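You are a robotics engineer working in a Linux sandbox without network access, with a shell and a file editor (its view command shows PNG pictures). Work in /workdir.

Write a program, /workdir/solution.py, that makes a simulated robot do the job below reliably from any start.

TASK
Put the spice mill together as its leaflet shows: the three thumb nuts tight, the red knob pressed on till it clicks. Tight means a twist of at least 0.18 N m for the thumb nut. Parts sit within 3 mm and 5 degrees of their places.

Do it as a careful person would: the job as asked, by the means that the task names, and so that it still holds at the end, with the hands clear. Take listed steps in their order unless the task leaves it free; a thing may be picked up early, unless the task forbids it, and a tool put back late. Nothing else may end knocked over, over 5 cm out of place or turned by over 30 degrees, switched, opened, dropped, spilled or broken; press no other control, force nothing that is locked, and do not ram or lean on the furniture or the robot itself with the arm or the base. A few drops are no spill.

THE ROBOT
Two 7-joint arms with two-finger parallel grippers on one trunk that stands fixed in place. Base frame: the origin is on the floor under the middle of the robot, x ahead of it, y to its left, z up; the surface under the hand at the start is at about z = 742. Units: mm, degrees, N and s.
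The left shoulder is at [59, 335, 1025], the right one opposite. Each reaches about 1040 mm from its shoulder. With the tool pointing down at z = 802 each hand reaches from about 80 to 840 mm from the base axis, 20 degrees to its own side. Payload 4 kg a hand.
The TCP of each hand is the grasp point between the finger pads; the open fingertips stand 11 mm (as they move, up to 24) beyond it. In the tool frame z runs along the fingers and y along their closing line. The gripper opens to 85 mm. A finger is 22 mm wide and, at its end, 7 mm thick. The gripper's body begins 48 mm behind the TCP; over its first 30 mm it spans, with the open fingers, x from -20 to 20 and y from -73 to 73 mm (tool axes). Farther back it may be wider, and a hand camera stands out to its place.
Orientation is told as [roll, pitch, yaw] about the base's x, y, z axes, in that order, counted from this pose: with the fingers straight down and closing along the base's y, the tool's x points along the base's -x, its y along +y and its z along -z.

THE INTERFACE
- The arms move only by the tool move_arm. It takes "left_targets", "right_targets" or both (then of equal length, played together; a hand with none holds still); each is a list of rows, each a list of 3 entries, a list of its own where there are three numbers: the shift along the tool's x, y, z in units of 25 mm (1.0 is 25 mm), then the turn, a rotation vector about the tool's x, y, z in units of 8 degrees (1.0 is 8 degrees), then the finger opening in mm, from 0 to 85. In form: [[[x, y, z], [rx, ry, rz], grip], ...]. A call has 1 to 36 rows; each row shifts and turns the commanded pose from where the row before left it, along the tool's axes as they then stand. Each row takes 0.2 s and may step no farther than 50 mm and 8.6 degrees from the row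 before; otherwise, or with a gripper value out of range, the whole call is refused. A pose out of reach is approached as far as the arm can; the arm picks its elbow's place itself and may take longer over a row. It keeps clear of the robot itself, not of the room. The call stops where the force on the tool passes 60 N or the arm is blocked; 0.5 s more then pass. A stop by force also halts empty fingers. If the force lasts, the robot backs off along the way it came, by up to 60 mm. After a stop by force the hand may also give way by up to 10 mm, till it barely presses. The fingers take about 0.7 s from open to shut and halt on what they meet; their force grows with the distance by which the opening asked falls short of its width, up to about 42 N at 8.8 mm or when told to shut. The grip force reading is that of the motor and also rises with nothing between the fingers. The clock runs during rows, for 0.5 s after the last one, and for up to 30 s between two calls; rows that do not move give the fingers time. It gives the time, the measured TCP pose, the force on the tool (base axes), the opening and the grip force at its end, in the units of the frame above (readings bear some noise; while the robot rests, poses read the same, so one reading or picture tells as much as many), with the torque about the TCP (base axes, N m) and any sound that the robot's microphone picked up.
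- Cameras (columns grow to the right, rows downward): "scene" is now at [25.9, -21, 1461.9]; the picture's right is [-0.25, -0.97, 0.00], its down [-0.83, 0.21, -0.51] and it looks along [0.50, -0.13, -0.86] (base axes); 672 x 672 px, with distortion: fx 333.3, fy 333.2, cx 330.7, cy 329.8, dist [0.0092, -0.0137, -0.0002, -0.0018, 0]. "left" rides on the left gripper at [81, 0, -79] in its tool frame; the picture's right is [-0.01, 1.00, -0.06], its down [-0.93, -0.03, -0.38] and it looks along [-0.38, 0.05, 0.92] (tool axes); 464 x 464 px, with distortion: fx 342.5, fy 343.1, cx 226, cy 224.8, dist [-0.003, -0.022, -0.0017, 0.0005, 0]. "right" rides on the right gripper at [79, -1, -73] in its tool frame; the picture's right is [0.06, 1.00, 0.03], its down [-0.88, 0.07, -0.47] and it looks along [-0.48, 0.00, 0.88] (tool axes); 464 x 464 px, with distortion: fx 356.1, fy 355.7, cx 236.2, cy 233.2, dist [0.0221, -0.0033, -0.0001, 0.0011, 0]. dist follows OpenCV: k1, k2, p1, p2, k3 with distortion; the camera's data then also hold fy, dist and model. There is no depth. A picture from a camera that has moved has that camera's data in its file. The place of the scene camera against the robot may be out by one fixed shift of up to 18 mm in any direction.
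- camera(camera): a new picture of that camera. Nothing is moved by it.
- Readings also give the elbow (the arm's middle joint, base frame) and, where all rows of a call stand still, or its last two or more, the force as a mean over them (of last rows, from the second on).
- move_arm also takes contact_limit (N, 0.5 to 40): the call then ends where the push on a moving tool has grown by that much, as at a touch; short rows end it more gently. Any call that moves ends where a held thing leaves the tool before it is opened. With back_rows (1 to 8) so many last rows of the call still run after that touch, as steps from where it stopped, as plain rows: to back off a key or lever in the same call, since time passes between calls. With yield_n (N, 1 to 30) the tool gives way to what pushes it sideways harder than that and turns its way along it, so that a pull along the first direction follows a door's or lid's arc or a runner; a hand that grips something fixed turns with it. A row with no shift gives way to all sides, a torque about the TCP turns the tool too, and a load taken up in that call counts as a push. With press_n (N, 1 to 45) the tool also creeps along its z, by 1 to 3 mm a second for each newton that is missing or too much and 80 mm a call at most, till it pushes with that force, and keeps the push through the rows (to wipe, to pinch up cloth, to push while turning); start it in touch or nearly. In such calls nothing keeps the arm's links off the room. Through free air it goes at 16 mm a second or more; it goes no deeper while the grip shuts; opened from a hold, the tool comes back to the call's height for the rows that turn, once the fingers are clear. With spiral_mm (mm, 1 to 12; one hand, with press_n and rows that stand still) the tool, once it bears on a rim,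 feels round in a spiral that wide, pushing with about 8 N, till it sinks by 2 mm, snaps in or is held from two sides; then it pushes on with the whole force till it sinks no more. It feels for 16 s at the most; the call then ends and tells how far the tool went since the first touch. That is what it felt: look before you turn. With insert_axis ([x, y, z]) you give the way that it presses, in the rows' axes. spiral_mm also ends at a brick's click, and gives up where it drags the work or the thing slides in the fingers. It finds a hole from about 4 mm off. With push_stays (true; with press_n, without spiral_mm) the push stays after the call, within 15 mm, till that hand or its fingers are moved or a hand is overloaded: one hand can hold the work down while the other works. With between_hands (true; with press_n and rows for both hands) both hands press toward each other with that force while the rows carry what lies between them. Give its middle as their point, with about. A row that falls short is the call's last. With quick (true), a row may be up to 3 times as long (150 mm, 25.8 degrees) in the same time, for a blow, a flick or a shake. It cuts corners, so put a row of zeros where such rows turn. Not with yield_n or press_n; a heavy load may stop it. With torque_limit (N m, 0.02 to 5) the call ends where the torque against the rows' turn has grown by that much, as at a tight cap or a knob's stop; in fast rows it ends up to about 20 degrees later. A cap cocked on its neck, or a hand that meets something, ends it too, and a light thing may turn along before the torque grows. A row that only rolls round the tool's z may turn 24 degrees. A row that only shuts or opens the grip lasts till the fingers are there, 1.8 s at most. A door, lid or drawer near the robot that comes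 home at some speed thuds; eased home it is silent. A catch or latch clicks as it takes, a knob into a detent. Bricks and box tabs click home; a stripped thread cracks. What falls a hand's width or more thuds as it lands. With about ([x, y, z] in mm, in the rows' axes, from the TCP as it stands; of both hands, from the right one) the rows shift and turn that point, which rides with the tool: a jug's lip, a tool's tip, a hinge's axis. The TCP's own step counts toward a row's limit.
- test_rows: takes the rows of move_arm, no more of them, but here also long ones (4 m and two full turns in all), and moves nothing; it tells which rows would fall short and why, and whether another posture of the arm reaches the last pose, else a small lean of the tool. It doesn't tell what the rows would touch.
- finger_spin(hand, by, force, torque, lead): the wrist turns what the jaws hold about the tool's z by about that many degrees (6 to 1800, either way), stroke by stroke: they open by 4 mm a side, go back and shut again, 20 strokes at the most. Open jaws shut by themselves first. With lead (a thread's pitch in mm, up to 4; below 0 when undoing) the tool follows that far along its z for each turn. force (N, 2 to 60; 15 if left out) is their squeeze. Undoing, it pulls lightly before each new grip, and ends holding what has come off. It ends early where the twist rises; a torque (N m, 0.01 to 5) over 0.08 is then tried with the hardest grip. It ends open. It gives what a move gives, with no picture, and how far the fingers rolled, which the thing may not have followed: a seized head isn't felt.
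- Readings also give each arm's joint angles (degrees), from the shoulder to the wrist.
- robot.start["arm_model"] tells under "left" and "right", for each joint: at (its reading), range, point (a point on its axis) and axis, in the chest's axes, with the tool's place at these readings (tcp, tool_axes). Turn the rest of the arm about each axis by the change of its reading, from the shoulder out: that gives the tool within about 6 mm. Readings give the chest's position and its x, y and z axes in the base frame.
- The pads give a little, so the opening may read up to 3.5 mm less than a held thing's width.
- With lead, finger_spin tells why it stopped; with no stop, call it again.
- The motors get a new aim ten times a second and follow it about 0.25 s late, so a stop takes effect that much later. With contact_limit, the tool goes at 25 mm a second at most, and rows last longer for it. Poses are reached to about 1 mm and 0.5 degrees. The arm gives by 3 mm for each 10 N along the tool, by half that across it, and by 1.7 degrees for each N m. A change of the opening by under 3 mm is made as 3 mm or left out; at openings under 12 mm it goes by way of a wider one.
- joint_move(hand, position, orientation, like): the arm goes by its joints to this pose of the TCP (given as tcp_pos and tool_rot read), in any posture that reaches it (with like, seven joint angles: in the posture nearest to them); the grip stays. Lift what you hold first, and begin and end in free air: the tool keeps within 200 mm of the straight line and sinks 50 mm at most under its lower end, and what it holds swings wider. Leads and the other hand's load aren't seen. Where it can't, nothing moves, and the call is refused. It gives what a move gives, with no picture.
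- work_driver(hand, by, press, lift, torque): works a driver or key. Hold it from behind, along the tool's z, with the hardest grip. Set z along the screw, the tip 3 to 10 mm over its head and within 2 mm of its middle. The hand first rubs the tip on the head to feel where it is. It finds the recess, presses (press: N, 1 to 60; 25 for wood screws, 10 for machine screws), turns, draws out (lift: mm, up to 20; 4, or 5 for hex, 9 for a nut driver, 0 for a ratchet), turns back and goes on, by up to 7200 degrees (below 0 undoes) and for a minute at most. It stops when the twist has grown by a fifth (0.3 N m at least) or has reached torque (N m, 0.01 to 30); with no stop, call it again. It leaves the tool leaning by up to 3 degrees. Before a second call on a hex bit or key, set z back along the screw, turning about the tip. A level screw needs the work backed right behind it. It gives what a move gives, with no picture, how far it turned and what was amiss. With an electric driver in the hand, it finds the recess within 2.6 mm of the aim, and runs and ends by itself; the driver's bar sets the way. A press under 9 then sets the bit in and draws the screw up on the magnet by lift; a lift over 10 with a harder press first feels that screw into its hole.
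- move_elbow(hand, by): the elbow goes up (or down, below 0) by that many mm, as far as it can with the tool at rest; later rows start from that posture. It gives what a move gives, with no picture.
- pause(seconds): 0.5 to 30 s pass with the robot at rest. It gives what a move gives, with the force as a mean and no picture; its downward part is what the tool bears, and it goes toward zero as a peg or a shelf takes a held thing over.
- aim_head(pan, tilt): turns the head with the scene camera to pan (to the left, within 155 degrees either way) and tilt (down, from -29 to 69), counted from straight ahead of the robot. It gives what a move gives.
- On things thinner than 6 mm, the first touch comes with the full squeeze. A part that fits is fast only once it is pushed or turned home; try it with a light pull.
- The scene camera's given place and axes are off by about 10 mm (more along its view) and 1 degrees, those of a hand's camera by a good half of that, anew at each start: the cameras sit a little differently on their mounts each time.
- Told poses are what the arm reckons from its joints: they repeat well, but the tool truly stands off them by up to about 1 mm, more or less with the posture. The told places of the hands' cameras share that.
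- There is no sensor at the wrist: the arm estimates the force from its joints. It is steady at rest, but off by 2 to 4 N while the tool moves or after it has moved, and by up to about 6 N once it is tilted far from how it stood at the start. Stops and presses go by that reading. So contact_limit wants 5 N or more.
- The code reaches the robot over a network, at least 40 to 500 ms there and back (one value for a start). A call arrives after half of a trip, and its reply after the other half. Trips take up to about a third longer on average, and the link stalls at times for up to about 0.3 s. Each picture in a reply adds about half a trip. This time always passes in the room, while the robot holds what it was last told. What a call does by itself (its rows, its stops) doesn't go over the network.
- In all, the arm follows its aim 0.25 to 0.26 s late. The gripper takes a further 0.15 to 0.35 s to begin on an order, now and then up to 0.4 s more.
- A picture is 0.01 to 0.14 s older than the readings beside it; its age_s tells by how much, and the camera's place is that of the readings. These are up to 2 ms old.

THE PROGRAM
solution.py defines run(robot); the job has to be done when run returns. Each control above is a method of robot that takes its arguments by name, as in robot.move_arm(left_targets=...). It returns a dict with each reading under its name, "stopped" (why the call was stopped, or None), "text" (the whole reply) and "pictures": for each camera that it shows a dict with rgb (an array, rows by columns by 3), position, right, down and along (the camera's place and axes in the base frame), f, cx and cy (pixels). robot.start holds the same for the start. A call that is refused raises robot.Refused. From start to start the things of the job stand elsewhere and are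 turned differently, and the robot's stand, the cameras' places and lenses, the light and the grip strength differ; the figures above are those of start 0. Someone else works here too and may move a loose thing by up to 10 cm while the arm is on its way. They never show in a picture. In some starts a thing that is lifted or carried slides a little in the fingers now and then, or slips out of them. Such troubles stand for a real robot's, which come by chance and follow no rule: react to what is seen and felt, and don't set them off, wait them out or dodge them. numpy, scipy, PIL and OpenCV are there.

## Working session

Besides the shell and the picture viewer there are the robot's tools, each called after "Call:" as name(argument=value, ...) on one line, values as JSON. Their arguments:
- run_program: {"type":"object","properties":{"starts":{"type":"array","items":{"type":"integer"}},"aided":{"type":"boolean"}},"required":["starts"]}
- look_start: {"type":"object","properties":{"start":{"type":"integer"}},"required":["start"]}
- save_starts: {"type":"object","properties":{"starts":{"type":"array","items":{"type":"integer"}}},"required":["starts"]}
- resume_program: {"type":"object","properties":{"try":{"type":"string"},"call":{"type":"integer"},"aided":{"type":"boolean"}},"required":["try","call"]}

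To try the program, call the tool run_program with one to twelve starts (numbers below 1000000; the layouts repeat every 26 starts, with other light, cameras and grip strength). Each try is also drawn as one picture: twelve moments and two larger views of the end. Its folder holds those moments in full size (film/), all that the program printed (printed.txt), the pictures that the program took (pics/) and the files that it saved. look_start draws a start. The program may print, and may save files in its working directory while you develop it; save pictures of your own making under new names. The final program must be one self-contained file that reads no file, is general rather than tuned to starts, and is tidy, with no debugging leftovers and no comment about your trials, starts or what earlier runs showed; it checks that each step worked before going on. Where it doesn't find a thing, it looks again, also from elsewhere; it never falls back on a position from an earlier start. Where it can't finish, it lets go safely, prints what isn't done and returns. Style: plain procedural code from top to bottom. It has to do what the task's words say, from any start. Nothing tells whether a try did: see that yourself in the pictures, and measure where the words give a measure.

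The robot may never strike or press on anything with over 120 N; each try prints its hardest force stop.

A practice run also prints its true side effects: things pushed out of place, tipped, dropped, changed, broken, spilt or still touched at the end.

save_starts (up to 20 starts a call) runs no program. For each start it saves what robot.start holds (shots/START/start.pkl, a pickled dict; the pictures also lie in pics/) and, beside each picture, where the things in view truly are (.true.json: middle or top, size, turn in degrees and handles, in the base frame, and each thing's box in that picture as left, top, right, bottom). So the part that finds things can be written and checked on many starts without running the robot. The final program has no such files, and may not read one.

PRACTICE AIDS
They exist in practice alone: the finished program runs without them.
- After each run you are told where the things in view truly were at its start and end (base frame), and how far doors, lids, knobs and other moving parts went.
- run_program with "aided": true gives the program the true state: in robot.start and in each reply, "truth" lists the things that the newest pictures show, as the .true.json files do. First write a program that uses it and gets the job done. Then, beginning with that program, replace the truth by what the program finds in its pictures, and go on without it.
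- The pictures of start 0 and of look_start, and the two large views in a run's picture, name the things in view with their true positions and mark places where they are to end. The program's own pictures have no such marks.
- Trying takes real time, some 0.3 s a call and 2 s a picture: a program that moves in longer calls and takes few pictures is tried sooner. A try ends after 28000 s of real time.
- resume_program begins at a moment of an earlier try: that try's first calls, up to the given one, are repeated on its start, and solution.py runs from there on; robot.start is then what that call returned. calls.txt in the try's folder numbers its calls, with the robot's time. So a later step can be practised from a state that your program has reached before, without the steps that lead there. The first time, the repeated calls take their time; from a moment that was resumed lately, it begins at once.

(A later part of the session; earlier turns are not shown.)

```bash
cd /workdir && cat src/d_vision.py src/f_calibrate.py src/j_run.py
```

```text
# ---------------------------------------------------------------- pictures

COLOUR_MIX = np.array([[1 / 3, 1 / 3, 1 / 3], [0.9, -0.9, 0], [0.45, 0.45, -0.9]], np.float32)


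def sized(T, scale=None):
    """The pose with this mill's size folded in, to be applied to a shape."""
    return T @ np.diag([scale or now.scale] * 3 + [1.0])


def moved_by(T, change):
    return T @ pose(change[:3], turn(change[3:]))


def camera_pose(picture):
    axes = Rotation.from_matrix(np.c_[picture['right'], picture['down'], picture['along']]).as_matrix()
    return pose(picture['position'], axes)


def make_view(hand, picture, opening):
    """A picture prepared for matching; `field` holds each pixel's edge direction as a doubled angle."""
    rgb = cv2.GaussianBlur(picture['rgb'].astype(np.float32), (0, 0), 0.8)
    mixed = rgb @ COLOUR_MIX.T
    gx, gy = (cv2.Sobel(mixed, cv2.CV_32F, *order, scale=1 / 8) for order in ((1, 0), (0, 1)))
    power = (gx ** 2 + gy ** 2).sum(2)
    grain = float(np.sqrt(np.median(power))) + 0.3
    field = np.dstack([(gx ** 2 - gy ** 2).sum(2), 2 * (gx * gy).sum(2)]) / (power + (2 * grain) ** 2)[..., None]
    return SimpleNamespace(hand=hand, tool=camera_pose(picture) @ inverse(now.told_mount[hand]), opening=opening,
                           rgb=np.uint8(rgb + 0.5), mixed=mixed, field=field, grain=grain,
                           fingers=finger_solids(opening), distortion=np.float32(picture.get('dist', [0] * 5)),
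                           focal=np.float32([picture['f'], picture.get('fy', picture['f'])]),
                           centre=np.float32([picture['cx'], picture['cy']]))


def snap(hand):
    picture = now.robot.camera(camera=hand)['pictures'][hand]
    return make_view(hand, picture, float(reading(hand, 'opening')))


def eye_pose(view):
    return view.tool @ now.mount[view.hand]


def project(view, points):
    """Pixels of points given in the camera's frame."""
    depth = np.maximum(points[..., 2], 1)
    x, y = np.clip(points[..., 0] / depth, -1.2, 1.2), np.clip(points[..., 1] / depth, -1.2, 1.2)
    k1, k2, p1, p2, k3 = view.distortion
    r2 = x * x + y * y
    gain = 1 + r2 * (k1 + r2 * (k2 + r2 * k3)) + 2 * (p1 * y + p2 * x)
    return np.stack([x * gain + p2 * r2, y * gain + p1 * r2], -1) * view.focal + view.centre


def sample(image, pixels, method=cv2.INTER_LINEAR):
    return cv2.remap(image, pixels.astype(np.float32), None, method, borderMode=cv2.BORDER_REPLICATE)


def in_frame(view, pixels):
    return ((pixels > 4) & (pixels < np.array(view.rgb.shape[1::-1]) - 5)).all(-1)


def in_sight(view, points, others):
    """Which points (base frame) are hidden neither by the fingers nor by the other things."""
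    eye = eye_pose(view)[:3, 3]
    clear = ~hidden(apply(inverse(view.tool), points), now.mount[view.hand][:3, 3], view.fingers, -0.6)
    for other in others:
        form, back = SHAPES[other.kind], np.linalg.inv(sized(other.pose))
        start, end = apply(back, points), apply(back, eye)
        if (norm(np.cross(unit(start - end), form.middle - end)) < form.radius).any():
            clear &= ~hidden(start, end, form.solids, 0.0)
    return clear


def sighting(view, form, placing, others=None):
    """The edge points that show when `placing` puts the shape into the camera's frame, with pixels and normals."""
    eye = np.linalg.inv(placing)[:3, 3]
    edges = outline(form, eye)
    edges = edges[~hidden(edges[:, :3], eye, form.solids, 0.25)]
    whole = len(edges)
    edges = edges[in_frame(view, project(view, apply(placing, edges[:, :3])))]
    if others is not None:
        edges = edges[in_sight(view, apply(eye_pose(view) @ placing, edges[:, :3]), others)]
    pixels = project(view, apply(placing, edges[:, :3]))
    along = unit(project(view, apply(placing, edges[:, :3] + 0.3 * edges[:, 3:])) - pixels)
    return SimpleNamespace(view=view, placing=placing, points=edges[:, :3], pixels=pixels, along=along,
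                           normals=along[:, ::-1] * [-1, 1], whole=whole)


def sight(view, kind, T, others):
    return sighting(view, SHAPES[kind], inverse(eye_pose(view)) @ sized(T), others)


def thinned(seen, step):
    seen.points, seen.normals = seen.points[::step], seen.normals[::step]
    return seen


def best_first(scored):
    return sorted(scored, key=lambda entry: -entry[0])


def find_edges(seen, reach):
    """For each point, how far along its normal the picture's edge lies, and how clear it is (0 to 1)."""
    steps = np.arange(-reach - 1, reach + 1.01, 0.5)
    across = seen.pixels[:, None] + steps[:, None] * seen.normals[:, None]
    profile = sum(sample(seen.view.mixed, across + side * seen.along[:, None], cv2.INTER_CUBIC) / 3
                  for side in (-1.5, 0, 1.5))
    slope, steps = norm(profile[:, 2:] - profile[:, :-2]), steps[2:-2]
    peaks = (slope[:, 1:-1] >= slope[:, :-2]) & (slope[:, 1:-1] > slope[:, 2:])
    rows, best = np.arange(len(slope)), (peaks * np.sqrt(slope[:, 1:-1]) * np.exp(-(steps / reach) ** 2)).argmax(1)
    before, top, after = (slope[rows, best + i] for i in range(3))
    fine = np.clip(0.25 * (before - after) / np.minimum(before - 2 * top + after, -1e-6), -0.5, 0.5)
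    return steps[best] + fine, peaks[rows, best] * top ** 2 / (top ** 2 + (2 * seen.view.grain) ** 2)


def agreement(seen, pixels):
    """How well the picture's edges at these pixels run the way the shape's edges do (-1 to 1)."""
    nx, ny = seen.normals.T
    field = sample(seen.view.field, pixels)
    return field[..., 0] * (nx * nx - ny * ny) + field[..., 1] * (2 * nx * ny)


def slide(sightings, shifts):
    """The best of the shifts (base frame) for what is sighted, and its score."""
    scores, count = np.zeros(len(shifts)), 20
    for seen in sightings:
        if len(seen.points):
            points = apply(seen.placing, seen.points) + (shifts @ eye_pose(seen.view)[:3, :3])[:, None]
            scores += agreement(seen, project(seen.view, points.astype(np.float32))).sum(1)
            count += len(seen.points)
    return scores.max() / count, shifts[scores.argmax()]


def grid(reach, step, height=0):
    flat, tall = (np.arange(-(r // step), r // step + 1) * step for r in (reach, height))
    return np.array(list(itertools.product(flat, flat, tall)), float)


def match(sightings):
    """The share of the sighted edge points that the pictures bear out."""
    total, count = 0.0, 10
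    for seen in sightings:
        if len(seen.points):
            offsets, _ = find_edges(seen, 3)
            total += (agreement(seen, seen.pixels[None])[0] * np.exp(-(offsets / 1.5) ** 2)).sum()
            count += len(offsets)
    return total / count


def fit(subjects, placings, spread, reaches):
    """Least-squares fit of shapes to the pictures' edges, searching for these ever closer.

    Each subject is (view, shape, things that may hide it). `placings(x)` puts each into its camera's frame,
    and `spread` tells how far from zero each of the unknowns x is expected to be.
    """
    x, stiffness = np.zeros(len(spread)), 1 / np.square(spread)
    for reach in reaches:
        normal, pull = np.diag(stiffness), -stiffness * x
        nudged = np.array([placings(x + 0.01 * step) for step in np.eye(len(x))])
        for i, ((view, form, others), placing) in enumerate(zip(subjects, placings(x))):
            seen = sighting(view, form, placing, others)
            if len(seen.points) < 6:
                continue
            offsets, clarity = find_edges(seen, reach)
            weights = clarity / (1 + (offsets / (0.35 * reach)) ** 2) ** 2
            points = seen.points @ nudged[:, i, :3, :3].transpose(0, 2, 1) + nudged[:, i, None, :3, 3]
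            slopes = ((project(view, points) - seen.pixels) * seen.normals).sum(2) / 0.01
            normal += (slopes * weights) @ slopes.T
            pull += slopes @ (weights * offsets)
        x = x + np.linalg.solve(normal, pull)
    return x


# ---------------------------------------------------------------- the cameras, the table's height and the mill's size

def fit_to_fingers(hand, views):
    """Correct the camera's place on the hand by where it sees the finger pads."""
    subjects = [(view, finger_shape(view.opening), None) for view in views]
    told = now.told_mount[hand]
    _, shift = slide([sighting(view, form, inverse(told)) for view, form, _ in subjects], grid(14, 1.4, 20))
    rough = shifted(told, -shift @ views[0].tool[:3, :3])
    change = fit(subjects, lambda x: [inverse(moved_by(rough, x))] * len(views), [5] * 3 + [0.1] * 3, (5, 4, 3, 2, 2))
    now.mount[hand] = moved_by(rough, change)
    return match([sighting(view, form, inverse(now.mount[hand])) for view, form, _ in subjects])


def size_up_body(views):
    """Find the body while its size and the table's height are still unknown. Returns its pose and match."""
    tried = []
    for now.scale in np.arange(0.9, 1.11, 0.04):
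        for guess in proposals('body', RESTS['body'][0], views, [], 2):
            near = showing(views, 'body', guess)[:5]
            for yaw in (-3, 0, 3, 177, 180, 183):
                T = turned_about(guess, middle('body', guess) / 2 + guess[:3, 3] / 2, yaw * UP)
                score, shift = slide([thinned(sight(view, 'body', T, []), 4) for view in near], grid(15, 2.5, 18))
                tried.append((score, shifted(T, shift), now.scale))
    fitted = [fit_body(T, scale, showing(views, 'body', T), []) for _, T, scale in best_first(tried)[:6]]
    return best_first(fitted)[0]


def fit_body(guess, scale, views, finger_views):
    """Fit the body's pose and size and the cameras' mounts all at once. Returns the match and these three."""
    def state(x):
        mounts = {hand: moved_by(np.eye(4), change) @ now.mount[hand] for hand, change in zip(HANDS, (x[:6], x[6:12]))}
        return moved_by(guess, [*x[12:15], 0, 0, x[15]]), scale + x[16] / 100, mounts

    def placings(x):
        body, size, mounts = state(x)
        return ([inverse(shifted(view.tool, slack) @ mounts[view.hand]) @ sized(body, size)
                 for view, slack in zip(views, x[17:].reshape(-1, 3))]
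                + [inverse(mounts[view.hand]) for view in finger_views])

    subjects = [(view, SHAPES['body'], []) for view in views]
    subjects += [(view, finger_shape(view.opening), None) for view in finger_views]
    x = fit(subjects, placings, [1] * 12 + [9] * 5 + [0.3] * 3 * len(views), (8, 6, 5, 4, 3, 2, 2))
    return match([sighting(view, SHAPES['body'], placing, []) for view, placing in zip(views, placings(x))]), *state(x)


# ---------------------------------------------------------------- the whole job

STEPS = [('finding the parts', take_stock),
         ('making room for the work', make_room),
         ('putting the drawer in', shut_drawer),
         ('fitting the ring', stack, 'ring', 61.5, 3),
         ('fitting the cone', stack, 'cone', 61.5, 4),
         ('fitting the sleeve', stack, 'sleeve', 91.6, 2),
         ('fitting the hopper', stack, 'hopper', 61.5, 1.2, (0, 180)),
         ('screwing the first nut on', screw_on, -STUD_X, 67.0, STUD_TOP),
         ('tightening the first nut', tighten, -STUD_X),
         ('screwing the second nut on', screw_on, STUD_X, 67.0, STUD_TOP),
         ('tightening the second nut', tighten, STUD_X),
         ('fitting the cover', stack, 'cover', 111.3, 1.2),
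         ('fitting the crank', stack, 'crank', 131.3, 0.7, (0,)),
         ('screwing the top nut on', screw_on, 0, 141.6, SPINDLE_TOP),
         ('squaring the crank', square_crank),
         ('tightening the top nut', tighten, 0),
         ('pressing the knob on', click_knob),
         ('checking that the top nut is still tight', tighten, 0)]


def begin(robot):
    now.robot, now.reply, now.carried, now.move, now.failed = robot, robot.start, None, None, []
    now.aim = {hand: tool(hand) for hand in HANDS}
    now.grip = {hand: 85.0 for hand in HANDS}
    now.told_mount = {hand: inverse(tool(hand)) @ camera_pose(robot.start['pictures'][hand]) for hand in HANDS}
    now.mount = dict(now.told_mount)
    now.wood = {hand: [] for hand in HANDS}
    now.scale, now.table = 1.0, 742.0
    now.leaflet, now.clutter = pose(), np.zeros(MAP.shape[:2], np.float32)
    now.things = [SimpleNamespace(kind=kind, pose=None, seat=None, last_seen=None) for kind in ('body',) + PARTS]
    now.body = now.things[0]


def carry_out(step, *arguments):
    for attempt in range(7):
        try:
            if attempt:
                recover()
            return step(*arguments)
        except (Setback, now.robot.Refused) as setback:
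            print(f'Setback: {setback}')
    raise GiveUp('it went wrong too often')


def withdraw():
    """Set down whatever is held on what is under it, and take both hands away."""
    if now.carried and holding(now.move):
        hand = now.move.hand
        ease(hand, shifted(tool(hand), (now.table + 25 - tool(hand)[2, 3]) * UP), 4)
        let_go(now.carried, now.move, tool(hand) @ now.move.held)
    recover()
    for hand in sorted(HANDS, key=lambda hand: abs(tool(hand)[1, 3])):
        try:
            park(hand)
        except (Setback, now.robot.Refused) as setback:
            print(f'Setback: {setback}')


def run(robot):
    begin(robot)
    for done, (name, *step) in enumerate(STEPS):
        try:
            carry_out(*step)
        except Exception as reason:  # whatever the reason, the hands still have to let go
            print(f'Stopped at {name}: {reason}. Not done:', ', '.join(entry[0] for entry in STEPS[done:]))
            break
    else:
        print('The mill is put together: the three nuts are tight and the knob has clicked.')
    withdraw()
```

```bash
cd /workdir && cat src/h_handling.py
```

```text
# ---------------------------------------------------------------- choosing a grip

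# Where an upright part is held: the point between the pads, its width there, the lowest height that a
# fingertip may have on it, and the leans of the hand with which it can be fitted, the best first.
GRIPS = {'drawer': ((0, -24, 20), 57.2, 6, (0, -12, 12)),
         'ring': ((0, 0, 14), 39.8, 5.5, (28, 36)),
         'cone': ((0, 0, 26), 19.8, 16, (28, 36)),
         'sleeve': ((0, 0, 28), 15.8, 14, (28, 16, 36)),
         'hopper': ((0, 0, 47), 58.6, 33, (28, 16, 36)),
         'cover': ((0, 0, 15), 28.0, 10, (10, 0)),
         'crank': ((0, 0, 6), 21.6, 1.5, (0, 10, -10)),
         'nut': ((0, 0, 9), 25.6, 3.5, (0,)),
         'knob': ((0, 0, 23.5), 25.6, 14, (0, 12)),
         'body': ((0, 0, 100), 10.0, 80, (28, 36))}
# Where a part is held that has fallen on its head, or a flat one on its side.
WAISTS = {'drawer': (0, 0, 17), 'ring': (0, 0, 4), 'cone': (0, 0, 3), 'sleeve': (0, 0, 12), 'hopper': (0, 0, 12),
          'cover': (0, 0, 6.5), 'crank': (0, 0, 5), 'nut': (0, 0, 6.5), 'knob': (0, 0, 22)}
# Where a long part is held lengthwise when it lies too far out for the usual grip.
ENDS = {'drawer': ((0, 39.2, 28), 3.0, 12), 'crank': ((PIN_X, 0, 17), 5.6, 8.5)}


def tilt_of(T):
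    return angle_between(T[:3, 2], UP)


def holds(kind, T, anyhow):
    """Where a part at pose T can be held: the point, the lowest z for a fingertip, the width and the hand's heading."""
    def breadth(heading):
        return np.ptp(SHAPES[kind].solids[0].hull @ (hand_axes(heading)[:, 1] @ T[:3, :3]))

    def across(axis):
        return bearing(axis) + np.array([90, 270])

    (point, width, lowest, _), fallen = GRIPS[kind], tilt_of(T) > 20
    floor = underside(kind, T) + 1.8 if fallen else T[2, 3] + lowest * now.scale
    if kind in ENDS:
        narrow_ways = T[:3, 0 if kind == 'drawer' else 1], T[:3, 2]
        headings = across(min(narrow_ways, key=lambda axis: abs(axis[2])))
    elif abs(T[2, 2]) > 0.94:
        headings = bearing(T[:3, 0]) + np.arange(0, 360, 45 if fallen else 15)
    else:
        headings = across(T[:3, 2]) + 90
        if anyhow and kind in ROUND:
            yield from ((SHAPES[kind].middle, floor, breadth(heading) - 2, heading) for heading in across(T[:3, 2]))
    if anyhow and kind in ENDS and not fallen:
        end, thickness, lowest = ENDS[kind]
        yield from ((end, T[2, 3] + lowest * now.scale, thickness, heading + 90) for heading in headings)
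    by_waist = tilt_of(T) > (20 if kind in ENDS else 130)
    for heading in headings:
        yield (WAISTS[kind], floor, breadth(heading), heading) if by_waist else (point, floor, width, heading)


def grips(kind, T, leans, anyhow):
    """The ways to take a part at pose T: (tool pose in its frame, width, cost). `anyhow` admits awkward ones."""
    corners = (0, 6) if anyhow or tilt_of(T) > 20 else (0,)
    ways = itertools.product(holds(kind, T, anyhow), enumerate(leans), corners, (9, 4) if anyhow else (9,))
    for hold, (rank, lean), corner, bite in ways:
        point, floor, width, R = apply(sized(T), hold[0]), hold[1], hold[2] * now.scale, hand_axes(hold[3], lean)
        bite = min(bite, (point[2] - floor - (11 - corner) * abs(R[2, 0])) / -R[2, 2])
        at = pose(point - R @ (-corner * np.sign(R[2, 0]), 0, fingertip(width) - bite), R)
        ears_hidden = 3 * (R[:, 1] @ T[:3, 1]) ** 2 if kind == 'hopper' else 0
        if bite > 0:
            yield inverse(T) @ at, width, 0.3 * rank + max(0, 3 - bite) / 2 + corner / 6 + ears_hidden


def hand_cost(hand, T, opening, maps, anyhow=False):
    """What speaks against this pose of the hand, reached from above; infinite if it cannot be taken."""
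    if T[2, 2] > -0.42 or np.isinf(cost := strain(hand, T) + strain(hand, shifted(T, 70 * UP))):
        return np.inf
    points = apply(T, hand_points(round(opening)))
    (close, wide), gap = (headroom(heights, points) for heights in maps), leaflet_gaps(points).min()
    if close < 0.5 or gap < (-3 if anyhow else 8):
        return np.inf
    cost += max(0, 15 - gap)
    cost += 4 * sum(who == hand and apart(T, at)[0] < 120 and apart(T, at)[1] < 20 for who, at in now.failed)
    return cost / 2 + 6 * abs(T[2, 1]) + np.clip(-wide / 4, 0, 1.5) + np.clip(-headroom(now.clutter, points) / 2, 0, 20)


def no_cost(hand, at):
    return 0


def best_move(thing, T, goals, leans, work_cost=no_cost, anyhow=False):
    """The cheapest way for one hand to carry a part from pose T to one of the goals, or None."""
    maps = [height_map(besides(thing), margin) for margin in (2, 8)]
    takes, best, lowest = [], None, np.inf
    for (grip, width, cost), hand, spare in itertools.product(grips(thing.kind, T, leans, anyhow), HANDS, (16, 8)):
        merit = -cost - (16 - spare) / 8 - hand_cost(hand, T @ grip, min(85, width + spare), maps, anyhow)
        takes.append((merit, hand, grip, width, spare))
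    for merit, hand, grip, width, spare in best_first(takes):
        for goal in goals if -merit < lowest else []:
            cost = work_cost(hand, goal @ grip) - merit
            cost += hand_cost(hand, goal @ grip, width + 8, maps) if cost < lowest else 0
            if cost < lowest:
                lowest = cost
                best = SimpleNamespace(hand=hand, grip=grip, width=width, spare=spare, goal=goal, cost=cost,
                                       way_out=None, match=0.0, kept=True)
    return best


# ---------------------------------------------------------------- taking and putting down

def move_body_to(T):
    now.body.pose = T
    for thing in now.things:
        if thing.seat is not None:
            thing.pose = None if T is None else T @ thing.seat


def ease(hand, T, step=2.5, rest=0):
    """Go to a pose slowly. Tells whether it was reached; a touch counts once it comes twice at the same place."""
    for _ in range(6):
        before = tool(hand)
        if not straight(hand, T, step, rest=rest, contact_limit=6):
            break
        if apart(before, tool(hand))[0] < 1.2:
            break
        step = 1.0
    return apart(T, tool(hand))[0] < 2


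def look_at(thing, views):
    """Measure a loose thing that the hand is about to take."""
    kind, others = thing.kind, besides(thing)
    score, T = home_in(kind, thing.pose, views[-1:], others, reach=5)
    if score < 0.6 * FOUND[kind]:
        lose(thing)
        raise Setback(f'the {kind} is no longer where it was')
    yaw = 0.01 if kind in ROUND and abs(T[2, 2]) > 0.94 else 3
    _, thing.pose = refine(kind, T, views, others, (3, 3, 0.5, 0.01, 0.01, yaw))


def grasp(thing, move):
    """Look at the thing closely and grip it. Notes how it sits in the hand as `move.held`."""
    hand = move.hand
    make_way_for(hand)
    now.grip[hand] = 85.0
    travel(hand, off_leaflet(hand, shifted(thing.pose @ move.grip, 70 * UP), hand_points(85)))
    views = []
    for rise, step in ((25, 5), (0, 2.5)):
        views.append(snap(hand))
        look_at(thing, views)
        if rise:
            set_grip(hand, move.width + move.spare)
        if not ease(hand, shifted(thing.pose @ move.grip, rise * UP), step, rest=2):
            now.failed.append((hand, thing.pose @ move.grip))
            lose(thing)
            raise Setback(f'the hand met something beside the {thing.kind}')
    settle(hand, thing.pose @ move.grip)
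    set_grip(hand, max(0, move.width - 12))
    now.carried, now.move, move.held = thing, move, inverse(tool(hand)) @ thing.pose
    axis = move.held[:3, 2]
    if abs(axis[1]) < 0.5:
        move.held = turned_about(move.held, fingertip(move.width) * UP, swing_onto(axis, axis * [1, 0, 1]))
    check_hold(thing, move)


def take(thing, move):
    grasp(thing, move)
    straight(move.hand, shifted(now.aim[move.hand], 30 * UP), 8, rest=2)
    measure_hold(thing, move)


def holding(move):
    return -5 < reading(move.hand, 'opening') - move.width < 3


def check_hold(thing, move):
    if not holding(move):
        raise Setback(f'the {thing.kind} is not in the fingers')


def measure_hold(thing, move):
    """Measure how the part sits in the fingers. It counts as having slid only if that fits clearly better."""
    check_hold(thing, move)
    kind, view = thing.kind, snap(move.hand)
    T, axes = view.tool @ move.held, turn((bearing(view.tool[:3, 1]) - 90) * UP)
    yaw = 0.01 if kind in ROUND and abs(T[2, 2]) > 0.94 else 2
    if kind == 'hopper':
        _, T = home_in(kind, T, [view], [], range(-15, 16), 0)
    stayed, tried = refine(kind, T, [view], [], (1, 1, 0.1, 0.1, 0.1, yaw)), []
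    shifts = (grid(7, 0.5)[:, :2] * [0.4, 1] + [0, 7]) @ [axes[:, 0], -UP]
    for swing in range(-12, 13, 3):
        guess = turned_about(stayed[1], apply(view.tool, 15 * UP), swing * axes[:, 1])
        score, shift = slide([sight(view, kind, guess, [])], shifts)
        tried.append((score - abs(swing) / 300, shifted(guess, shift)))
    spread = (1, 0.3, 1, 0.01, 1, 2 if kind == 'hopper' else 0.01)
    slid = refine(kind, best_first(tried)[0][1], [view], [], spread, (3, 2, 2), axes)
    say('   hold', kind, move.match, stayed[0], slid[0], middle(kind, slid[1]) - middle(kind, T), apart(slid[1], T)[1])
    move.match, T = slid if slid[0] > max(stayed[0] + 0.17, 0.7 * move.match) else stayed
    move.held = inverse(view.tool) @ T
    return view


def has_slid(thing, move):
    held, usual = move.held, move.match
    measure_hold(thing, move)
    return max(apart(held, move.held)) > 3 or move.match < 0.5 * usual


def carry(thing, move, T):
    travel(move.hand, T @ inverse(move.held), apply(sized(move.held), SHAPES[thing.kind].edges[:, :3]), 20)
    check_hold(thing, move)


def lift(hand):
    straight(hand, shifted(now.aim[hand], 45 * UP), 10)


def let_go(thing, move, T):
    set_grip(move.hand, move.width + 8)
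    now.carried, thing.pose = None, T
    lift(move.hand)


def free_spots(thing, avoid):
    """Places on the bare table with room for the part, the handiest first."""
    taken = (height_map(besides(thing), 0) + height_map([now.body], 25) + now.clutter + avoid) > 0
    room = cv2.distanceTransform(np.uint8(~taken), cv2.DIST_L2, 3) * CELL - SHAPES[thing.kind].radius * now.scale
    reach = np.maximum(*(norm(MAP - shoulder(hand)[:2]) for hand in HANDS))
    merit = (np.minimum(room, 50) / 20 - norm(MAP - thing.pose[:2, 3]) / 250 - np.clip(reach - 650, 0, 100) / 100
             - np.maximum(0, 440 - MAP[..., 0]) / 40)
    merit[(room < 18) | (abs(MAP[..., 0] - 560) > 190) | (abs(MAP[..., 1]) > 480)] = -np.inf
    for _ in range(40):
        cell = np.unravel_index(merit.argmax(), merit.shape)
        if np.isfinite(merit[cell]):
            yield MAP[cell]
        merit[norm(MAP - MAP[cell]) < 50] = -np.inf


def righted(kind, T):
    """Sets of axes to put a part down with, the best first: upright, turned part of the way, or only swung round."""
    R, tilt = T[:3, :3], tilt_of(T)
    axes = [unit(np.cross(R[:, 2], UP))] if tilt < 160 else [R @ turn(yaw * UP)[:, 0] for yaw in range(0, 360, 45)]
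    angles = [105, 90] if tilt > 130 else [tilt]
    for angle in angles + [55, 40] * (tilt > 60 and kind in ('drawer', 'crank')) + [0] * (tilt > 20):
        choices = [turn(yaw * UP) @ turn(angle * axis) @ R for axis in axes for yaw in range(0, 360, 15)]
        yield [R for R in choices if abs(R[2, 2]) > 0.94 or abs(bearing(R[:, 2])) > (110 if angle else 150)]


def plan_shift(thing, usable, avoid):
    """A move to a free spot, if possible one where the part can be righted or, once upright, `usable` holds."""
    def promising(T):
        if tilt_of(T) < 5:
            return usable(T)
        return best_move(thing, T, [resting(kind, R, middle(kind, T), 4) for R in next(righted(kind, T))], leans)

    kind, fallen = thing.kind, tilt_of(thing.pose) > 20
    leans, drops = ((40, 50, -30, -40, 60, 0), (0.5, 4, 10)) if fallen else ((0, 15, 30, 45, -15), (0.5,))
    ways = itertools.product((False, True), righted(kind, thing.pose), drops, (True, False))
    for anyhow, choices, drop, choosy in ways:
        spots = 0
        for spot in free_spots(thing, avoid):
            goals = [resting(kind, R, spot, drop) for R in choices]
            if choosy and kind not in ROUND and tilt_of(goals[0]) < 5:
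                goals = list(filter(usable, goals))
            move = goals and best_move(thing, thing.pose, goals, leans + (22, 55, 62) * anyhow, anyhow=anyhow)
            if move and (not choosy or promising(move.goal)):
                return move
            if (spots := spots + (move is None)) == 8:
                break
    return None


def set_down(thing, move):
    carry(thing, move, shifted(move.goal, 25 * UP))
    measure_hold(thing, move)
    ease(move.hand, move.goal @ inverse(move.held), 2)
    let_go(thing, move, resting(thing.kind, move.goal[:3, :3], middle(thing.kind, move.goal)))
    if tilt_of(move.goal) > 5:
        lose(thing)


def shift(thing, usable=lambda T: True, avoid=0):
    """Put a part elsewhere on the table, or else a neighbour that keeps the hand from it."""
    loose = [(-apart(other.pose, thing.pose)[0], other) for other in besides(now.body) if other.seat is None]
    for other in [other for nearness, other in best_first(loose) if nearness > -170]:
        around = 0 if other is thing else norm(MAP - thing.pose[:2, 3]) < 160
        move = plan_shift(other, usable if other is thing else lambda T: True, avoid + around)
        if move:
            take(other, move)
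            return set_down(other, move)
    raise GiveUp(f'no hand can get at the {thing.kind}')


def locate():
    for thing in now.things * 3:
        if thing.pose is None:
            find_again(thing)


def fetch(kind, base, places, work_cost):
    """Pick up such a part with a grip that can take it to one of the places, given in the frame of `base`."""
    def direct(thing, T):
        return tilt_of(T) < 20 and best_move(thing, T, base.pose @ places, GRIPS[kind][3], work_cost)

    for _ in range(6):
        locate()
        loose = [thing for thing in now.things if thing.kind == kind and thing.seat is None]
        moves = [(-move.cost - apart(thing.pose, move.goal)[0] / 300, thing, move)
                 for thing in loose if (move := direct(thing, thing.pose))]
        if moves:
            _, thing, move = best_first(moves)[0]
            move.base, move.place = base, inverse(base.pose) @ move.goal
            take(thing, move)
            return thing, move
        shift(loose[0], functools.partial(direct, loose[0]), work_area(now.body.pose) * (kind == 'drawer'))
    raise GiveUp(f'the {kind} cannot be held the way it has to go on')


def recover():
    """After a setback: put back what is still held, note what was lost, and lift the hands clear."""
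    thing, move = now.carried, now.move
    if thing and holding(move) and thing is not now.body:
        if move.way_out is not None:
            straight(move.hand, move.way_out, 4)
        move.goal = shifted(thing.pose, 0.5 * UP)
        set_down(thing, move)
    elif thing:
        now.carried = None
        lose(thing, tool(move.hand)[:3, 3])
    for hand in HANDS:
        if tool(hand)[2, 3] < now.table + 230:
            set_grip(hand, reading(hand, 'opening') + 10)
            straight(hand, within_reach(hand, shifted(tool(hand), 70 * UP)), 8)
        raise_elbow(hand)
```

```bash
cd /workdir && cat src/i_steps.py
```

```text
# ---------------------------------------------------------------- a place to work

def on_mill(x, y, z, yaw=0):
    return pose(np.multiply((x, y, z), now.scale), turn(yaw * UP))


def work_area(site):
    """The cells that the body crosses on its way to this site, and those over which its drawer goes in there."""
    area = fill_hull(np.zeros(MAP.shape[:2], np.uint8), cells(apply(sized(site), box(-55, 55, -180, -60, 0, 0).hull)))
    if apart(site, now.body.pose)[0] > 1:
        ends = [apply(sized(T), box(-110, 110, -95, 75, 0, 0).hull) for T in (site, now.body.pose)]
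        fill_hull(area, cells(np.vstack(ends)))
    return area


def standing_in(area):
    def edges(thing):
        return cells(apply(sized(thing.pose), SHAPES[thing.kind].edges[:, :3]))

    return [thing for thing in besides(now.body) if sample(area, edges(thing)[None], cv2.INTER_NEAREST).any()]


def site_cost(site):
    """What speaks against building the mill here: the arms' strain at its pins and slot, and what has to be moved."""
    pins = apply(sized(site), [(STUD_X, 0, 165), (-STUD_X, 0, 165), (0, 0, 240), (PIN_X, 0, 250)])
    slot = [site @ pose((0, y * now.scale, 40), hand_axes(270)) for y in (-135, -70)]
    strains = [min(strain(hand, pose(point, hand_axes(0))) for hand in HANDS) for point in pins]
    strains += min(([strain(hand, shifted(T, 75 * UP)) for T in slot] for hand in HANDS), key=max)
    if max(strains) > 1.9 or leaflet_gaps(apply(slot[0], hand_points(85))).min() < 10:
        return np.inf
    area, way = work_area(site), apart(site, now.body.pose)[0]
    return (np.square(strains).sum() + 3 * (way > 1) + way / 100 + 2 * len(standing_in(area))
            + np.count_nonzero(area * now.clutter) / 30)


def make_room():
    """Slide the body to where the hands can work on it, and clear the table before the drawer's slot."""
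    locate()
    sites = [shifted(now.body.pose, step) for step in grid(300, 20)]
    site = min((T for T in sites if T[0, 3] >= min(430, now.body.pose[0, 3])), key=site_cost)
    for _ in PARTS:
        stays = apart(site, now.body.pose)[0] < 1
        in_the_way = [thing for thing in standing_in(work_area(site)) if not (stays and thing.kind == 'drawer')]
        if in_the_way:
            shift(in_the_way[0], avoid=work_area(site))
        elif stays:
            return
        else:
            slide_body(site)
            site = now.body.pose if np.isfinite(site_cost(now.body.pose)) else site
    raise Setback('there is no room to work')


def slide_body(site):
    """Draw the body over the table by its spindle, bearing part of its weight."""
    move = best_move(now.body, now.body.pose, [site], GRIPS['body'][3])
    if not move:
        raise GiveUp("no hand can get at the mill's body")
    grasp(now.body, move)
    raised, goal = shifted(now.aim[move.hand], 3 * UP), site @ inverse(move.held)
    play(move.hand, [raised, *line_path(raised, shifted(goal, 3 * UP), 5), goal], rest=2)
    check_hold(now.body, move)
    let_go(now.body, move, tool(move.hand) @ move.held)
    views = look_around(apply(now.body.pose, (0, 0, 70)), 235)
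    confirm(now.body, *home_in('body', now.body.pose, views, besides(now.body), range(-20, 21, 2), 8))


def confirm(thing, score, T):
    """Take a new measurement of the body or of a part on it, if the pictures bear it out."""
    if score < 0.6 * FOUND[thing.kind]:
        lose(now.body)
        raise Setback(f'the {thing.kind} is not where it should be')
    if thing is now.body:
        move_body_to(T)
    else:
        thing.pose, thing.seat = T, inverse(now.body.pose) @ T


# ---------------------------------------------------------------- fitting parts

ANY_YAW = range(0, 360, 15)


def tool_for(move, rise=0.0):
    """The tool's pose with the held part this much over its place on the mill."""
    return shifted(move.base.pose @ move.place @ inverse(move.held), rise * UP)


def height_left(move):
    return (tool(move.hand) - tool_for(move))[2, 3]


def measure(base, views):
    """Find the body, or a part on it, anew in these pictures."""
    hiding = besides(base, now.carried)
    if now.carried:
        hiding += [SimpleNamespace(kind=now.carried.kind, pose=view.tool @ now.move.held) for view in views]
    guesses = (base.pose, home_in(base.kind, base.pose, views, hiding, range(-6, 7, 2))[1])
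    fits = [refine(base.kind, guess, views, hiding, (3, 3, 1, 0.01, 0.01, 2)) for guess in guesses]
    confirm(base, *best_first(fits)[0])


def hover(poses, opening, work_cost=no_cost):
    """Bring an empty hand over the easiest of these poses (body frame) and find the body from there."""
    locate()
    maps = [height_map(besides(*[thing for thing in now.things if thing.kind in ('nut', 'knob')]), m) for m in (2, 8)]

    def cost(choice):
        hand, T = choice[0], now.body.pose @ choice[1]
        gap, twist = apart(T, tool(hand))
        return hand_cost(hand, T, opening, maps) + work_cost(hand, T) + gap / 1000 + twist / 600

    hand, at = choice = min(itertools.product(HANDS, poses), key=cost)
    if np.isinf(cost(choice)):
        raise GiveUp('the mill is out of reach')
    make_way_for(hand)
    now.grip[hand] = 85.0
    travel(hand, shifted(now.body.pose @ at, 70 * UP))
    views = [snap(hand)]
    measure(now.body, views)
    set_grip(hand, opening)
    return hand, at, views


def straddle(hand, T):
    """Let the open fingers down on both sides of a part on the mill."""
    if not ease(hand, T, 4):
        raise Setback('the fingers met something on the mill')
    settle(hand, T)


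def fitted(kind, x=None):
    """The part of this kind that is on the mill, if need be at this x, or None."""
    return next((thing for thing in now.things if thing.kind == kind and thing.seat is not None
                 and (x is None or abs(thing.seat[0, 3] - x) < 20)), None)


def thread_on(thing, move, pin_top, enough):
    """Bring the part over its pin, measure both with the same camera, and let it down."""
    rise = pin_top * now.scale - move.place[2, 3]
    back = -unit(tool_for(move)[:3, 0] * [1, 1, 0])
    carry(thing, move, shifted(move.base.pose @ move.place, (rise + 45) * UP + 25 * back))
    views = [measure_hold(thing, move)]
    straight(move.hand, tool_for(move, rise + 40))
    check_hold(thing, move)
    straight(move.hand, tool_for(move, rise + 10), 8, rest=3)
    if holding(move):
        measure(move.base, views + [measure_hold(thing, move)])
        move.way_out = tool_for(move, rise + 25)
        settle(move.hand, tool_for(move, rise + 3), move.held[:3, 3], 0.25)
        lower(thing, move, enough)
    move.kept = holding(move)


def lower(thing, move, enough):
    """Let the part down till it is no more than `enough` over its place, feeling for the hole if it sticks."""
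    for attempt in range(4):
        if attempt:
            play(move.hand, [], rest=3, press_n=8, spiral_mm=3, insert_axis=(-now.aim[move.hand][2, :3]).tolist())
            aside = (tool(move.hand) - tool_for(move))[:3, 3] * [1, 1, 0]
            move.place = shifted(move.place, aside @ move.base.pose[:3, :3])
        if holding(move):
            ease(move.hand, tool_for(move), 2.5 if height_left(move) > 30 else 1.2)
        say('   left', height_left(move))
        if attempt and holding(move) and has_slid(thing, move):
            break
        if height_left(move) < enough or not holding(move):
            return
    raise Setback(f'the {thing.kind} does not go on')


def gap_of(thing, views, leeway=0.7):
    """How far a part on the mill stands out from its seat; infinite if the pictures do not show it there."""
    axes = now.body.pose[:3, :3] @ turn((90, 0, 0)) if thing.kind == 'drawer' else np.eye(3)
    others, guess = besides(thing), shifted(thing.pose, 3 * axes[:, 2])
    shifts = np.array(list(itertools.product(*[(-leeway, 0, leeway)] * 2, np.arange(-6, 10, 0.3))))
    _, shift = slide([sight(view, thing.kind, guess, others) for view in views], shifts @ axes.T)
    spread = (leeway / 2, leeway / 2, 2, 0.01, 0.01, 0.3)
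    score, T = refine(thing.kind, shifted(guess, shift), views, others, spread, (3, 2, 2), axes)
    gap = (T - thing.pose)[:3, 3] @ axes[:, 2]
    say('   gap', thing.kind, (T - thing.pose)[:3, 3] @ axes, score)
    if score < 0.22:
        return np.inf
    thing.pose = shifted(T, -gap * axes[:, 2])
    return gap


def check_seat(thing, slack):
    """Make sure that a part sits where it was put, looking from several sides if one picture leaves doubt."""
    locate()
    hand = min(HANDS, key=lambda hand: apart(tool(hand), thing.pose)[0])
    if now.move.kept and gap_of(thing, [snap(hand)]) < slack:
        return
    views = look_around(middle(thing.kind, thing.pose))
    measure(now.body, views)
    if gap_of(thing, views) > slack:
        score, T = fit_leaning(thing.kind, thing.pose, views, besides(thing))
        say('   askew', score, tilt_of(T), true_off(thing.kind, T))
        if apart(T, thing.pose)[0] > slack or score < 0.22:
            lose(thing)
            thing.pose = T if score > 0.75 * FOUND[thing.kind] else None
            raise Setback(f'the {thing.kind} does not sit where it should')


def stack(kind, height, drop, yaws=ANY_YAW):
    """Thread a part on the spindle and let it go `drop` over its seat."""
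    def work_cost(hand, at):
        return strain(hand, shifted(at, (SPINDLE_TOP - height + 40) * UP)) / 2

    if not fitted(kind):
        thing, move = fetch(kind, now.body, [on_mill(0, 0, height + drop, yaw) for yaw in yaws], work_cost)
        thread_on(thing, move, SPINDLE_TOP, 3.5)
        thing.seat = on_mill(0, 0, height, bearing(move.place[:3, 0]))
        let_go(thing, move, now.body.pose @ thing.seat)
    check_seat(fitted(kind), 3.5)


# ---------------------------------------------------------------- the drawer

DRAWER_STARTED, DRAWER_HOME, PULL_END, PUSH_FROM = -55, -4.7, -56.3, -124


def start_drawer():
    """Slide the drawer into its slot as far as the fingers allow."""
    def work_cost(hand, at):
        return strain(hand, shifted(at, 60 * UP - 45 * now.body.pose[:3, 1]))

    thing, move = fetch('drawer', now.body, [on_mill(0, DRAWER_STARTED, LEDGE + 1.6)], work_cost)
    carry(thing, move, now.body.pose @ on_mill(0, -30, 185))
    views = [snap(move.hand)]
    carry(thing, move, now.body.pose @ on_mill(0, -105, 75))
    measure(now.body, views + [measure_hold(thing, move)])
    move.way_out = shifted(tool_for(move), -41 * now.scale * now.body.pose[:3, 1])
    straight(move.hand, shifted(move.way_out, 12 * UP), 10)
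    settle(move.hand, move.way_out)
    ease(move.hand, tool_for(move))
    check_hold(thing, move)
    if apart(tool(move.hand), tool_for(move))[0] > 8:
        raise Setback('the drawer does not go in')
    thing.seat = on_mill(0, DRAWER_STARTED, LEDGE)
    let_go(thing, move, now.body.pose @ thing.seat)


def shut_drawer():
    """Push the drawer home by its pull, with the shut fingers."""
    def work_cost(hand, at):
        return strain(hand, shifted(at, 65 * now.body.pose[:3, 1]))

    if not fitted('drawer'):
        start_drawer()
    pushing = [pose(on_mill(0, PUSH_FROM, 22)[:3, 3], R) @ pose((-edge, 0, -fingertip(0)))
               for R, edge in ((hand_axes(270), -11), (hand_axes(90, 28), 11))]
    hand, at, _ = hover(pushing, 0, work_cost)
    home = shifted(at, (0, (DRAWER_HOME + PULL_END - PUSH_FROM) * now.scale, 0))
    ease(hand, now.body.pose @ at, 5)
    ease(hand, now.body.pose @ shifted(home, (0, 3.5, 0)), 2)
    short = (home - inverse(now.body.pose) @ tool(hand))[1, 3]
    say('drawer short', short)
    straight(hand, now.body.pose @ at)
    straight(hand, shifted(now.body.pose @ at, 70 * UP))
    if short > 5:
        raise Setback('the drawer sticks')
    fitted('drawer').seat = on_mill(0, DRAWER_HOME, LEDGE)
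    move_body_to(now.body.pose)
    set_grip(hand, 85)
    check_seat(fitted('drawer'), 3.5)


# ---------------------------------------------------------------- the thumb nuts

PITCH = 1.0


def rolled(T, angle):
    return moved_by(T, (0, 0, 0, 0, 0, angle))


def rolling(T, start, end):
    return [rolled(T, angle) for angle in np.linspace(start, end, int(abs(end - start) / 23.5) + 2)[1:]]


def swing_at(x):
    """How far the hand may roll either way over a stud; beside the hopper its knuckles have little room."""
    return 35 if x else 58


def rolling_cost(x, hand, at):
    """Beside the hopper the fingers have to close across the mill, best with the camera on the outer side."""
    outward = np.sign(x) * at[:3, 0] @ now.body.pose[:3, 0]
    if x and abs(outward) < 0.99:
        return np.inf
    return max(strain(hand, rolled(at, side * swing_at(x))) for side in (1, -1)) + 1.5 * (outward < 0)


def set_nut(x, height, stud_top):
    """Put a nut on its stud and start it on the thread."""
    places = [on_mill(x, 0, height, yaw) for yaw in ANY_YAW]
    thing, move = fetch('nut', now.body, places, functools.partial(rolling_cost, x))
    thread_on(thing, move, stud_top, 8.5)
    if move.kept:
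        straight(move.hand, tool_for(move, height_left(move) - 0.7), 1)
        play(move.hand, rolling(now.aim[move.hand], 0, swing_at(x)))
    thing.seat = on_mill(x, 0, height)
    let_go(thing, move, now.body.pose @ thing.seat)


def over_nut(x):
    """Bring open fingers over a nut on the mill. Returns the hand, its pose about the seated nut and its pictures."""
    width = GRIPS['nut'][1] * now.scale
    seat = fitted('nut', x).seat[:3, 3] + (fingertip(width) + 3.5 * now.scale) * UP
    poses = [pose(seat, hand_axes(yaw)) for yaw in ANY_YAW]
    hand, at, views = hover(poses, width + 10, functools.partial(rolling_cost, x))
    return hand, now.body.pose @ at, views


def screw_on(x, height, stud_top):
    """Put a nut on its stud and turn it in light strokes till the pictures show that it sinks no more."""
    if not fitted('nut', x):
        set_nut(x, height, stud_top)
    nut, swing, width = fitted('nut', x), swing_at(x), GRIPS['nut'][1] * now.scale
    check_seat(nut, 13)
    hand, at, views = over_nut(x)
    gap = gap_of(nut, views)
    straight(hand, rolled(shifted(at, 35 * UP), swing))
    for attempt in range(12):
        straddle(hand, rolled(shifted(at, np.clip(gap - 0.5, 0, 10) * UP), swing))
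        here, strokes = now.aim[hand], int(np.clip(gap / PITCH * 180 / swing, 4, 8))
        stroke = [*rolling(here, 0, -2 * swing), None, width - 2, *rolling(here, -2 * swing, 0), None, width + 8]
        if play(hand, stroke * strokes, rest=3):
            raise Setback('the hand met something while it turned the nut')
        before, seen = gap, gap_of(nut, [snap(hand)], 0.01 if attempt else 0.7)
        gap = seen if np.isfinite(seen) else min(gap, 8) - 1
        if attempt and gap < 3 and before - seen < 0.4 * PITCH * strokes * swing / 180:
            return lift(hand)
    raise Setback('the nut does not go down')


def tighten(x):
    """Turn a nut with the hardest grip till the twist has shown three times that it is tight."""
    hand, at, _ = over_nut(x)
    straddle(hand, at)
    proofs = 0
    for angle, torque in [(2 * swing_at(x), 0.33), (40, 0.25), (40, 0.25)] * 8:
        straight(hand, rolled(at, -angle / 2))
        now.reply = now.robot.finger_spin(hand=hand, by=angle, force=60, torque=torque, lead=PITCH)
        now.aim[hand], now.grip[hand] = tool(hand), float(min(85, reading(hand, 'opening')))
        proofs += 'twist' in (now.reply['stopped'] or '')
        if proofs == 3:
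            straight(hand, at)
            return lift(hand)
    raise Setback('the nut does not get tight')


def square_crank():
    """The top nut drags the crank round by its play on the spindle; fingers shut about its arm turn it back."""
    crank, width = fitted('crank'), 13.2 * now.scale
    point = on_mill(60, 0, 134)[:3, 3] + fingertip(width) * UP
    hand, at, _ = hover([pose(point, hand_axes(yaw)) for yaw in (0, 180)], 32)
    straddle(hand, now.body.pose @ at)
    play(hand, [*np.linspace(32, width - 2, 6)[1:], None, None, None, 32], rest=3)
    lift(hand)
    set_grip(hand, 85)
    measure(crank, [snap(hand)])
    say('   crank', bearing(crank.seat[:3, 0]))
    if abs(bearing(crank.seat[:3, 0])) > 4:
        raise Setback('the crank does not lie along the mill')


# ---------------------------------------------------------------- the knob

def press(hand, forces):
    """Push down ever harder. Tells whether something clicked."""
    for force in forces:
        play(hand, [], rest=6, press_n=force)
        if any(sound in (now.reply.get('heard') or '') for sound in ('snap', 'click')):
            return True
    return False


def set_knob():
    """Put the knob on the crank's pin and push it as hard as the grip holds."""
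    crank = fitted('crank')
    thing, move = fetch('knob', crank, [on_mill(PIN_X, 0, 7.3, yaw) for yaw in ANY_YAW], no_cost)
    thread_on(thing, move, PIN_TOP, 9.0)
    now.clicked = move.kept and press(move.hand, [17])
    thing.seat = crank.seat @ move.place
    let_go(thing, move, now.body.pose @ thing.seat)


def click_knob():
    """Put the knob on; unless it clicks at once, press on it with the shut fingers."""
    if not fitted('knob'):
        set_knob()
    knob = fitted('knob')
    check_seat(knob, 4 if now.clicked else 12)
    if not now.clicked:
        top = apply(sized(knob.seat), (0, 0, 32.5)) + fingertip(0) * UP
        hand, at, _ = hover([pose(top, hand_axes(yaw)) for yaw in ANY_YAW], 0)
        ease(hand, shifted(now.body.pose @ at, -2 * UP))
        now.clicked = press(hand, [25, 35, 45])
        lift(hand)
    if not now.clicked:
        raise Setback('the knob does not click')
```

```bash
cd /workdir && ls runs | tail -30; ls runs/034_start15 | head -50; ls runs/034_start15/pics | head -80; cat runs/034_start15/log.txt | head -40; nproc
```

```text
028_start7
028_start9
029_start27
029_start28
029_start29
029_start31
029_start33
029_start34
029_start36
029_start37
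030_start37
031_start30
031_start32
031_start35
031_start38
032_start13
032_start14
032_start15
032_start16
032_start17
032_start18
033_start13
033_start14
033_start16
034_start13
034_start14
034_start15
034_start16
034_start17
034_start18
calls.txt
cp_01.pkl
film
film.png
fits.pkl
joints.txt
leaflet.png
log.txt
pics
printed.txt
solution.py
000_left.json
000_left.png
000_right.json
000_right.png
000_scene.json
000_scene.png
005_left.json
005_left.png
007_left.json
007_left.png
009_left.json
009_left.png
012_left.json
012_left.png
017_right.json
017_right.png
019_right.json
019_right.png
022_right.json
022_right.png
024_right.json
024_right.png
030_left.json
030_left.png
032_left.json
032_left.png
035_left.json
035_left.png
037_left.json
037_left.png
040_left.json
040_left.png
042_left.json
042_left.png
049_right.json
049_right.png
051_right.json
051_right.png
054_right.json
054_right.png
056_right.json
056_right.png
059_right.json
059_right.png
061_right.json
061_right.png
064_right.json
064_right.png
066_right.json
066_right.png
069_right.json
069_right.png
073_right.json
073_right.png
078_left.json
078_left.png
080_left.json
080_left.png
083_left.json
083_left.png
085_left.json
085_left.png
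090_scene.json
090_scene.png
093_left.json
093_left.png
095_left.json
095_left.png
097_left.json
097_left.png
099_left.json
099_left.png
102_left.json
102_left.png
104_left.json
104_left.png
110_right.json
110_right.png
112_right.json
112_right.png
  35   60    > move_elbow {'hand': 'left', 'by': 19.95517709833075}  [1.5, 1.2, 0.4]
  36   62    > joint_move {'hand': 'left', 'position': [480.0, 520.0, 1022.0], 'orientation': [0.0, 0.0, 180.0], 'like': [-23.72212389963999, 21.889876372272244, 0.0, 83.58150962461576, 0.0, 74.52861404124712, 23.722123899640003]}  [0.6, 0.9, -1.1]
  56  108    > move_elbow {'hand': 'right', 'by': 30.940247877746742}  [-0.5, -0.2, 1.4]
  60  121    > move_elbow {'hand': 'left', 'by': 24.573416234791694}  [-0.3, 0.0, 0.5]
  69  140    > joint_move {'hand': 'left', 'position': [480.0, 520.0, 1023.4668322235046], 'orientation': [0.0, 0.0, 180.0], 'like': [-23.72212389963999, 21.83666209916053, 0.0, 83.38502350478636, 0.0, 74.77831443385082, 23.722123899639996]}  [-0.9, 1.2, 0.4]
  70  142    > aim_head {'pan': 0, 'tilt': 45}  [0.3, -0.1, 1.1]
  71  144 leaflet 0.45 [ 792.   -240.5   743.47] -88.67 475.88 None
  71  144 finds []
  71  144 checkpoint 01
  71  144 DONE take_stock
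  85  196    > move_elbow {'hand': 'left', 'by': 22.45604830549337}  [0.0, 2.6, 1.1]
  86  198    > joint_move {'hand': 'left', 'position': [480.0, 520.0, 1023.4668322235046], 'orientation': [0.0, 0.0, 180.0], 'like': [-23.72212389963999, 21.83666209916053, 0.0, 83.38502350478636, 0.0, 74.77831443385082, 23.722123899639996]}  [0.6, 1.5, -0.5]
  94  212    > move_elbow {'hand': 'right', 'by': 18.422689868334146}  [-0.4, -0.5, 0.2]
  99  219 finds []
 101  233    > move_elbow {'hand': 'right', 'by': 36.12403833868484}  [-1.1, 0.9, 0.4]
 102  235    > joint_move {'hand': 'right', 'position': [480.0, -520.0, 1023.4668322235046], 'orientation': [0.0, 0.0, 180.0], 'like': [-23.72212389963999, 21.83666209916053, 0.0, 83.38502350478636, -0.0, 74.77831443385082, 23.722123899639985]}  [-0.5, 1.1, 0.3]
 114  255    > move_elbow {'hand': 'left', 'by': 22.132207686849824}  [-0.5, 1.2, 0.7]
 117  261    > move_elbow {'hand': 'left', 'by': 44.80756419353361}  [-0.3, 4.3, -0.8]
 118  264    > joint_move {'hand': 'left', 'position': [480.0, 520.0, 1023.4668322235046], 'orientation': [0.0, 0.0, 180.0], 'like': [-23.72212389963999, 21.83666209916053, 0.0, 83.38502350478636, 0.0, 74.77831443385082, 23.722123899639996]}  [-1.6, 2.1, -0.4]
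 130  284 finds []
 132  297    > move_elbow {'hand': 'right', 'by': 26.38491739440269}  [0.1, -0.5, 0.6]
 133  299    > joint_move {'hand': 'right', 'position': [480.0, -520.0, 1023.4668322235046], 'orientation': [0.0, 0.0, 180.0], 'like': [-23.72212389963999, 21.83666209916053, 0.0, 83.38502350478636, -0.0, 74.77831443385082, 23.722123899639985]}  [0.6, 1.1, 0.0]
 147  324    > joint_move {'hand': 'left', 'position': [480.0, 520.0, 1023.4668322235046], 'orientation': [0.0, 0.0, 180.0], 'like': [-23.72212389963999, 21.83666209916053, 0.0, 83.38502350478636, 0.0, 74.77831443385082, 23.722123899639996]}  [-0.6, 0.1, 0.1]
 159  344 finds []
 159  344 PRINT Stopped at making room for the work: the cover is nowhere to be seen. Not done: making room for the work, putting the drawer in, fitting the ring, fitting the cone, fitting the sleeve, fitting the hopper, screwing the first nut on, tightening the first nut, screwing the second nut on, tightening the second nut, fitting the cover, fitting the crank, screwing the top nut on, squaring the crank, tightening the top nut, pressing the knob on, checking that the top nut is still tight
 163  359    > move_elbow {'hand': 'right', 'by': 22.17740888172648}  [0.3, -0.2, 1.5]
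 164  361    > joint_move {'hand': 'right', 'position': [480.0, -520.0, 1023.4668322235046], 'orientation': [0.0, 0.0, 180.0], 'like': [-23.72212389963999, 21.83666209916053, 0.0, 83.38502350478636, -0.0, 74.77831443385082, 23.722123899639985]}  [0.0, 0.4, 0.3]
 165  363 END mill drawer [ -36.8 -207.4   17.3] 59.0 0
 165  363 END grinding ring [ -19.9 -128.1    9.5] -27.0 0
 165  363 END grinding cone [230.4 -33.2  15.3] -130.0 0
 165  363 END brass hopper [ 249.4 -267.9   27.1] -88.0 0
 165  363 END spindle sleeve [151.2 196.7  20.2] -137.0 0
 165  363 END hopper cover [392.7 160.    9.5] 94.0 0
 165  363 END crank [ 259.3 -454.5   11.4] 168.0 0
 165  363 END thumb nut [126.3 -78.3   7.5] -159.0 0
 165  363 END thumb nut [-51.8 184.    7.5] 136.0 0
 165  363 END thumb nut [  85.1 -226.4    7.5] -128.0 0
 165  363 END crank knob [242.3 -84.7  12.4] -95.0 81
2
```

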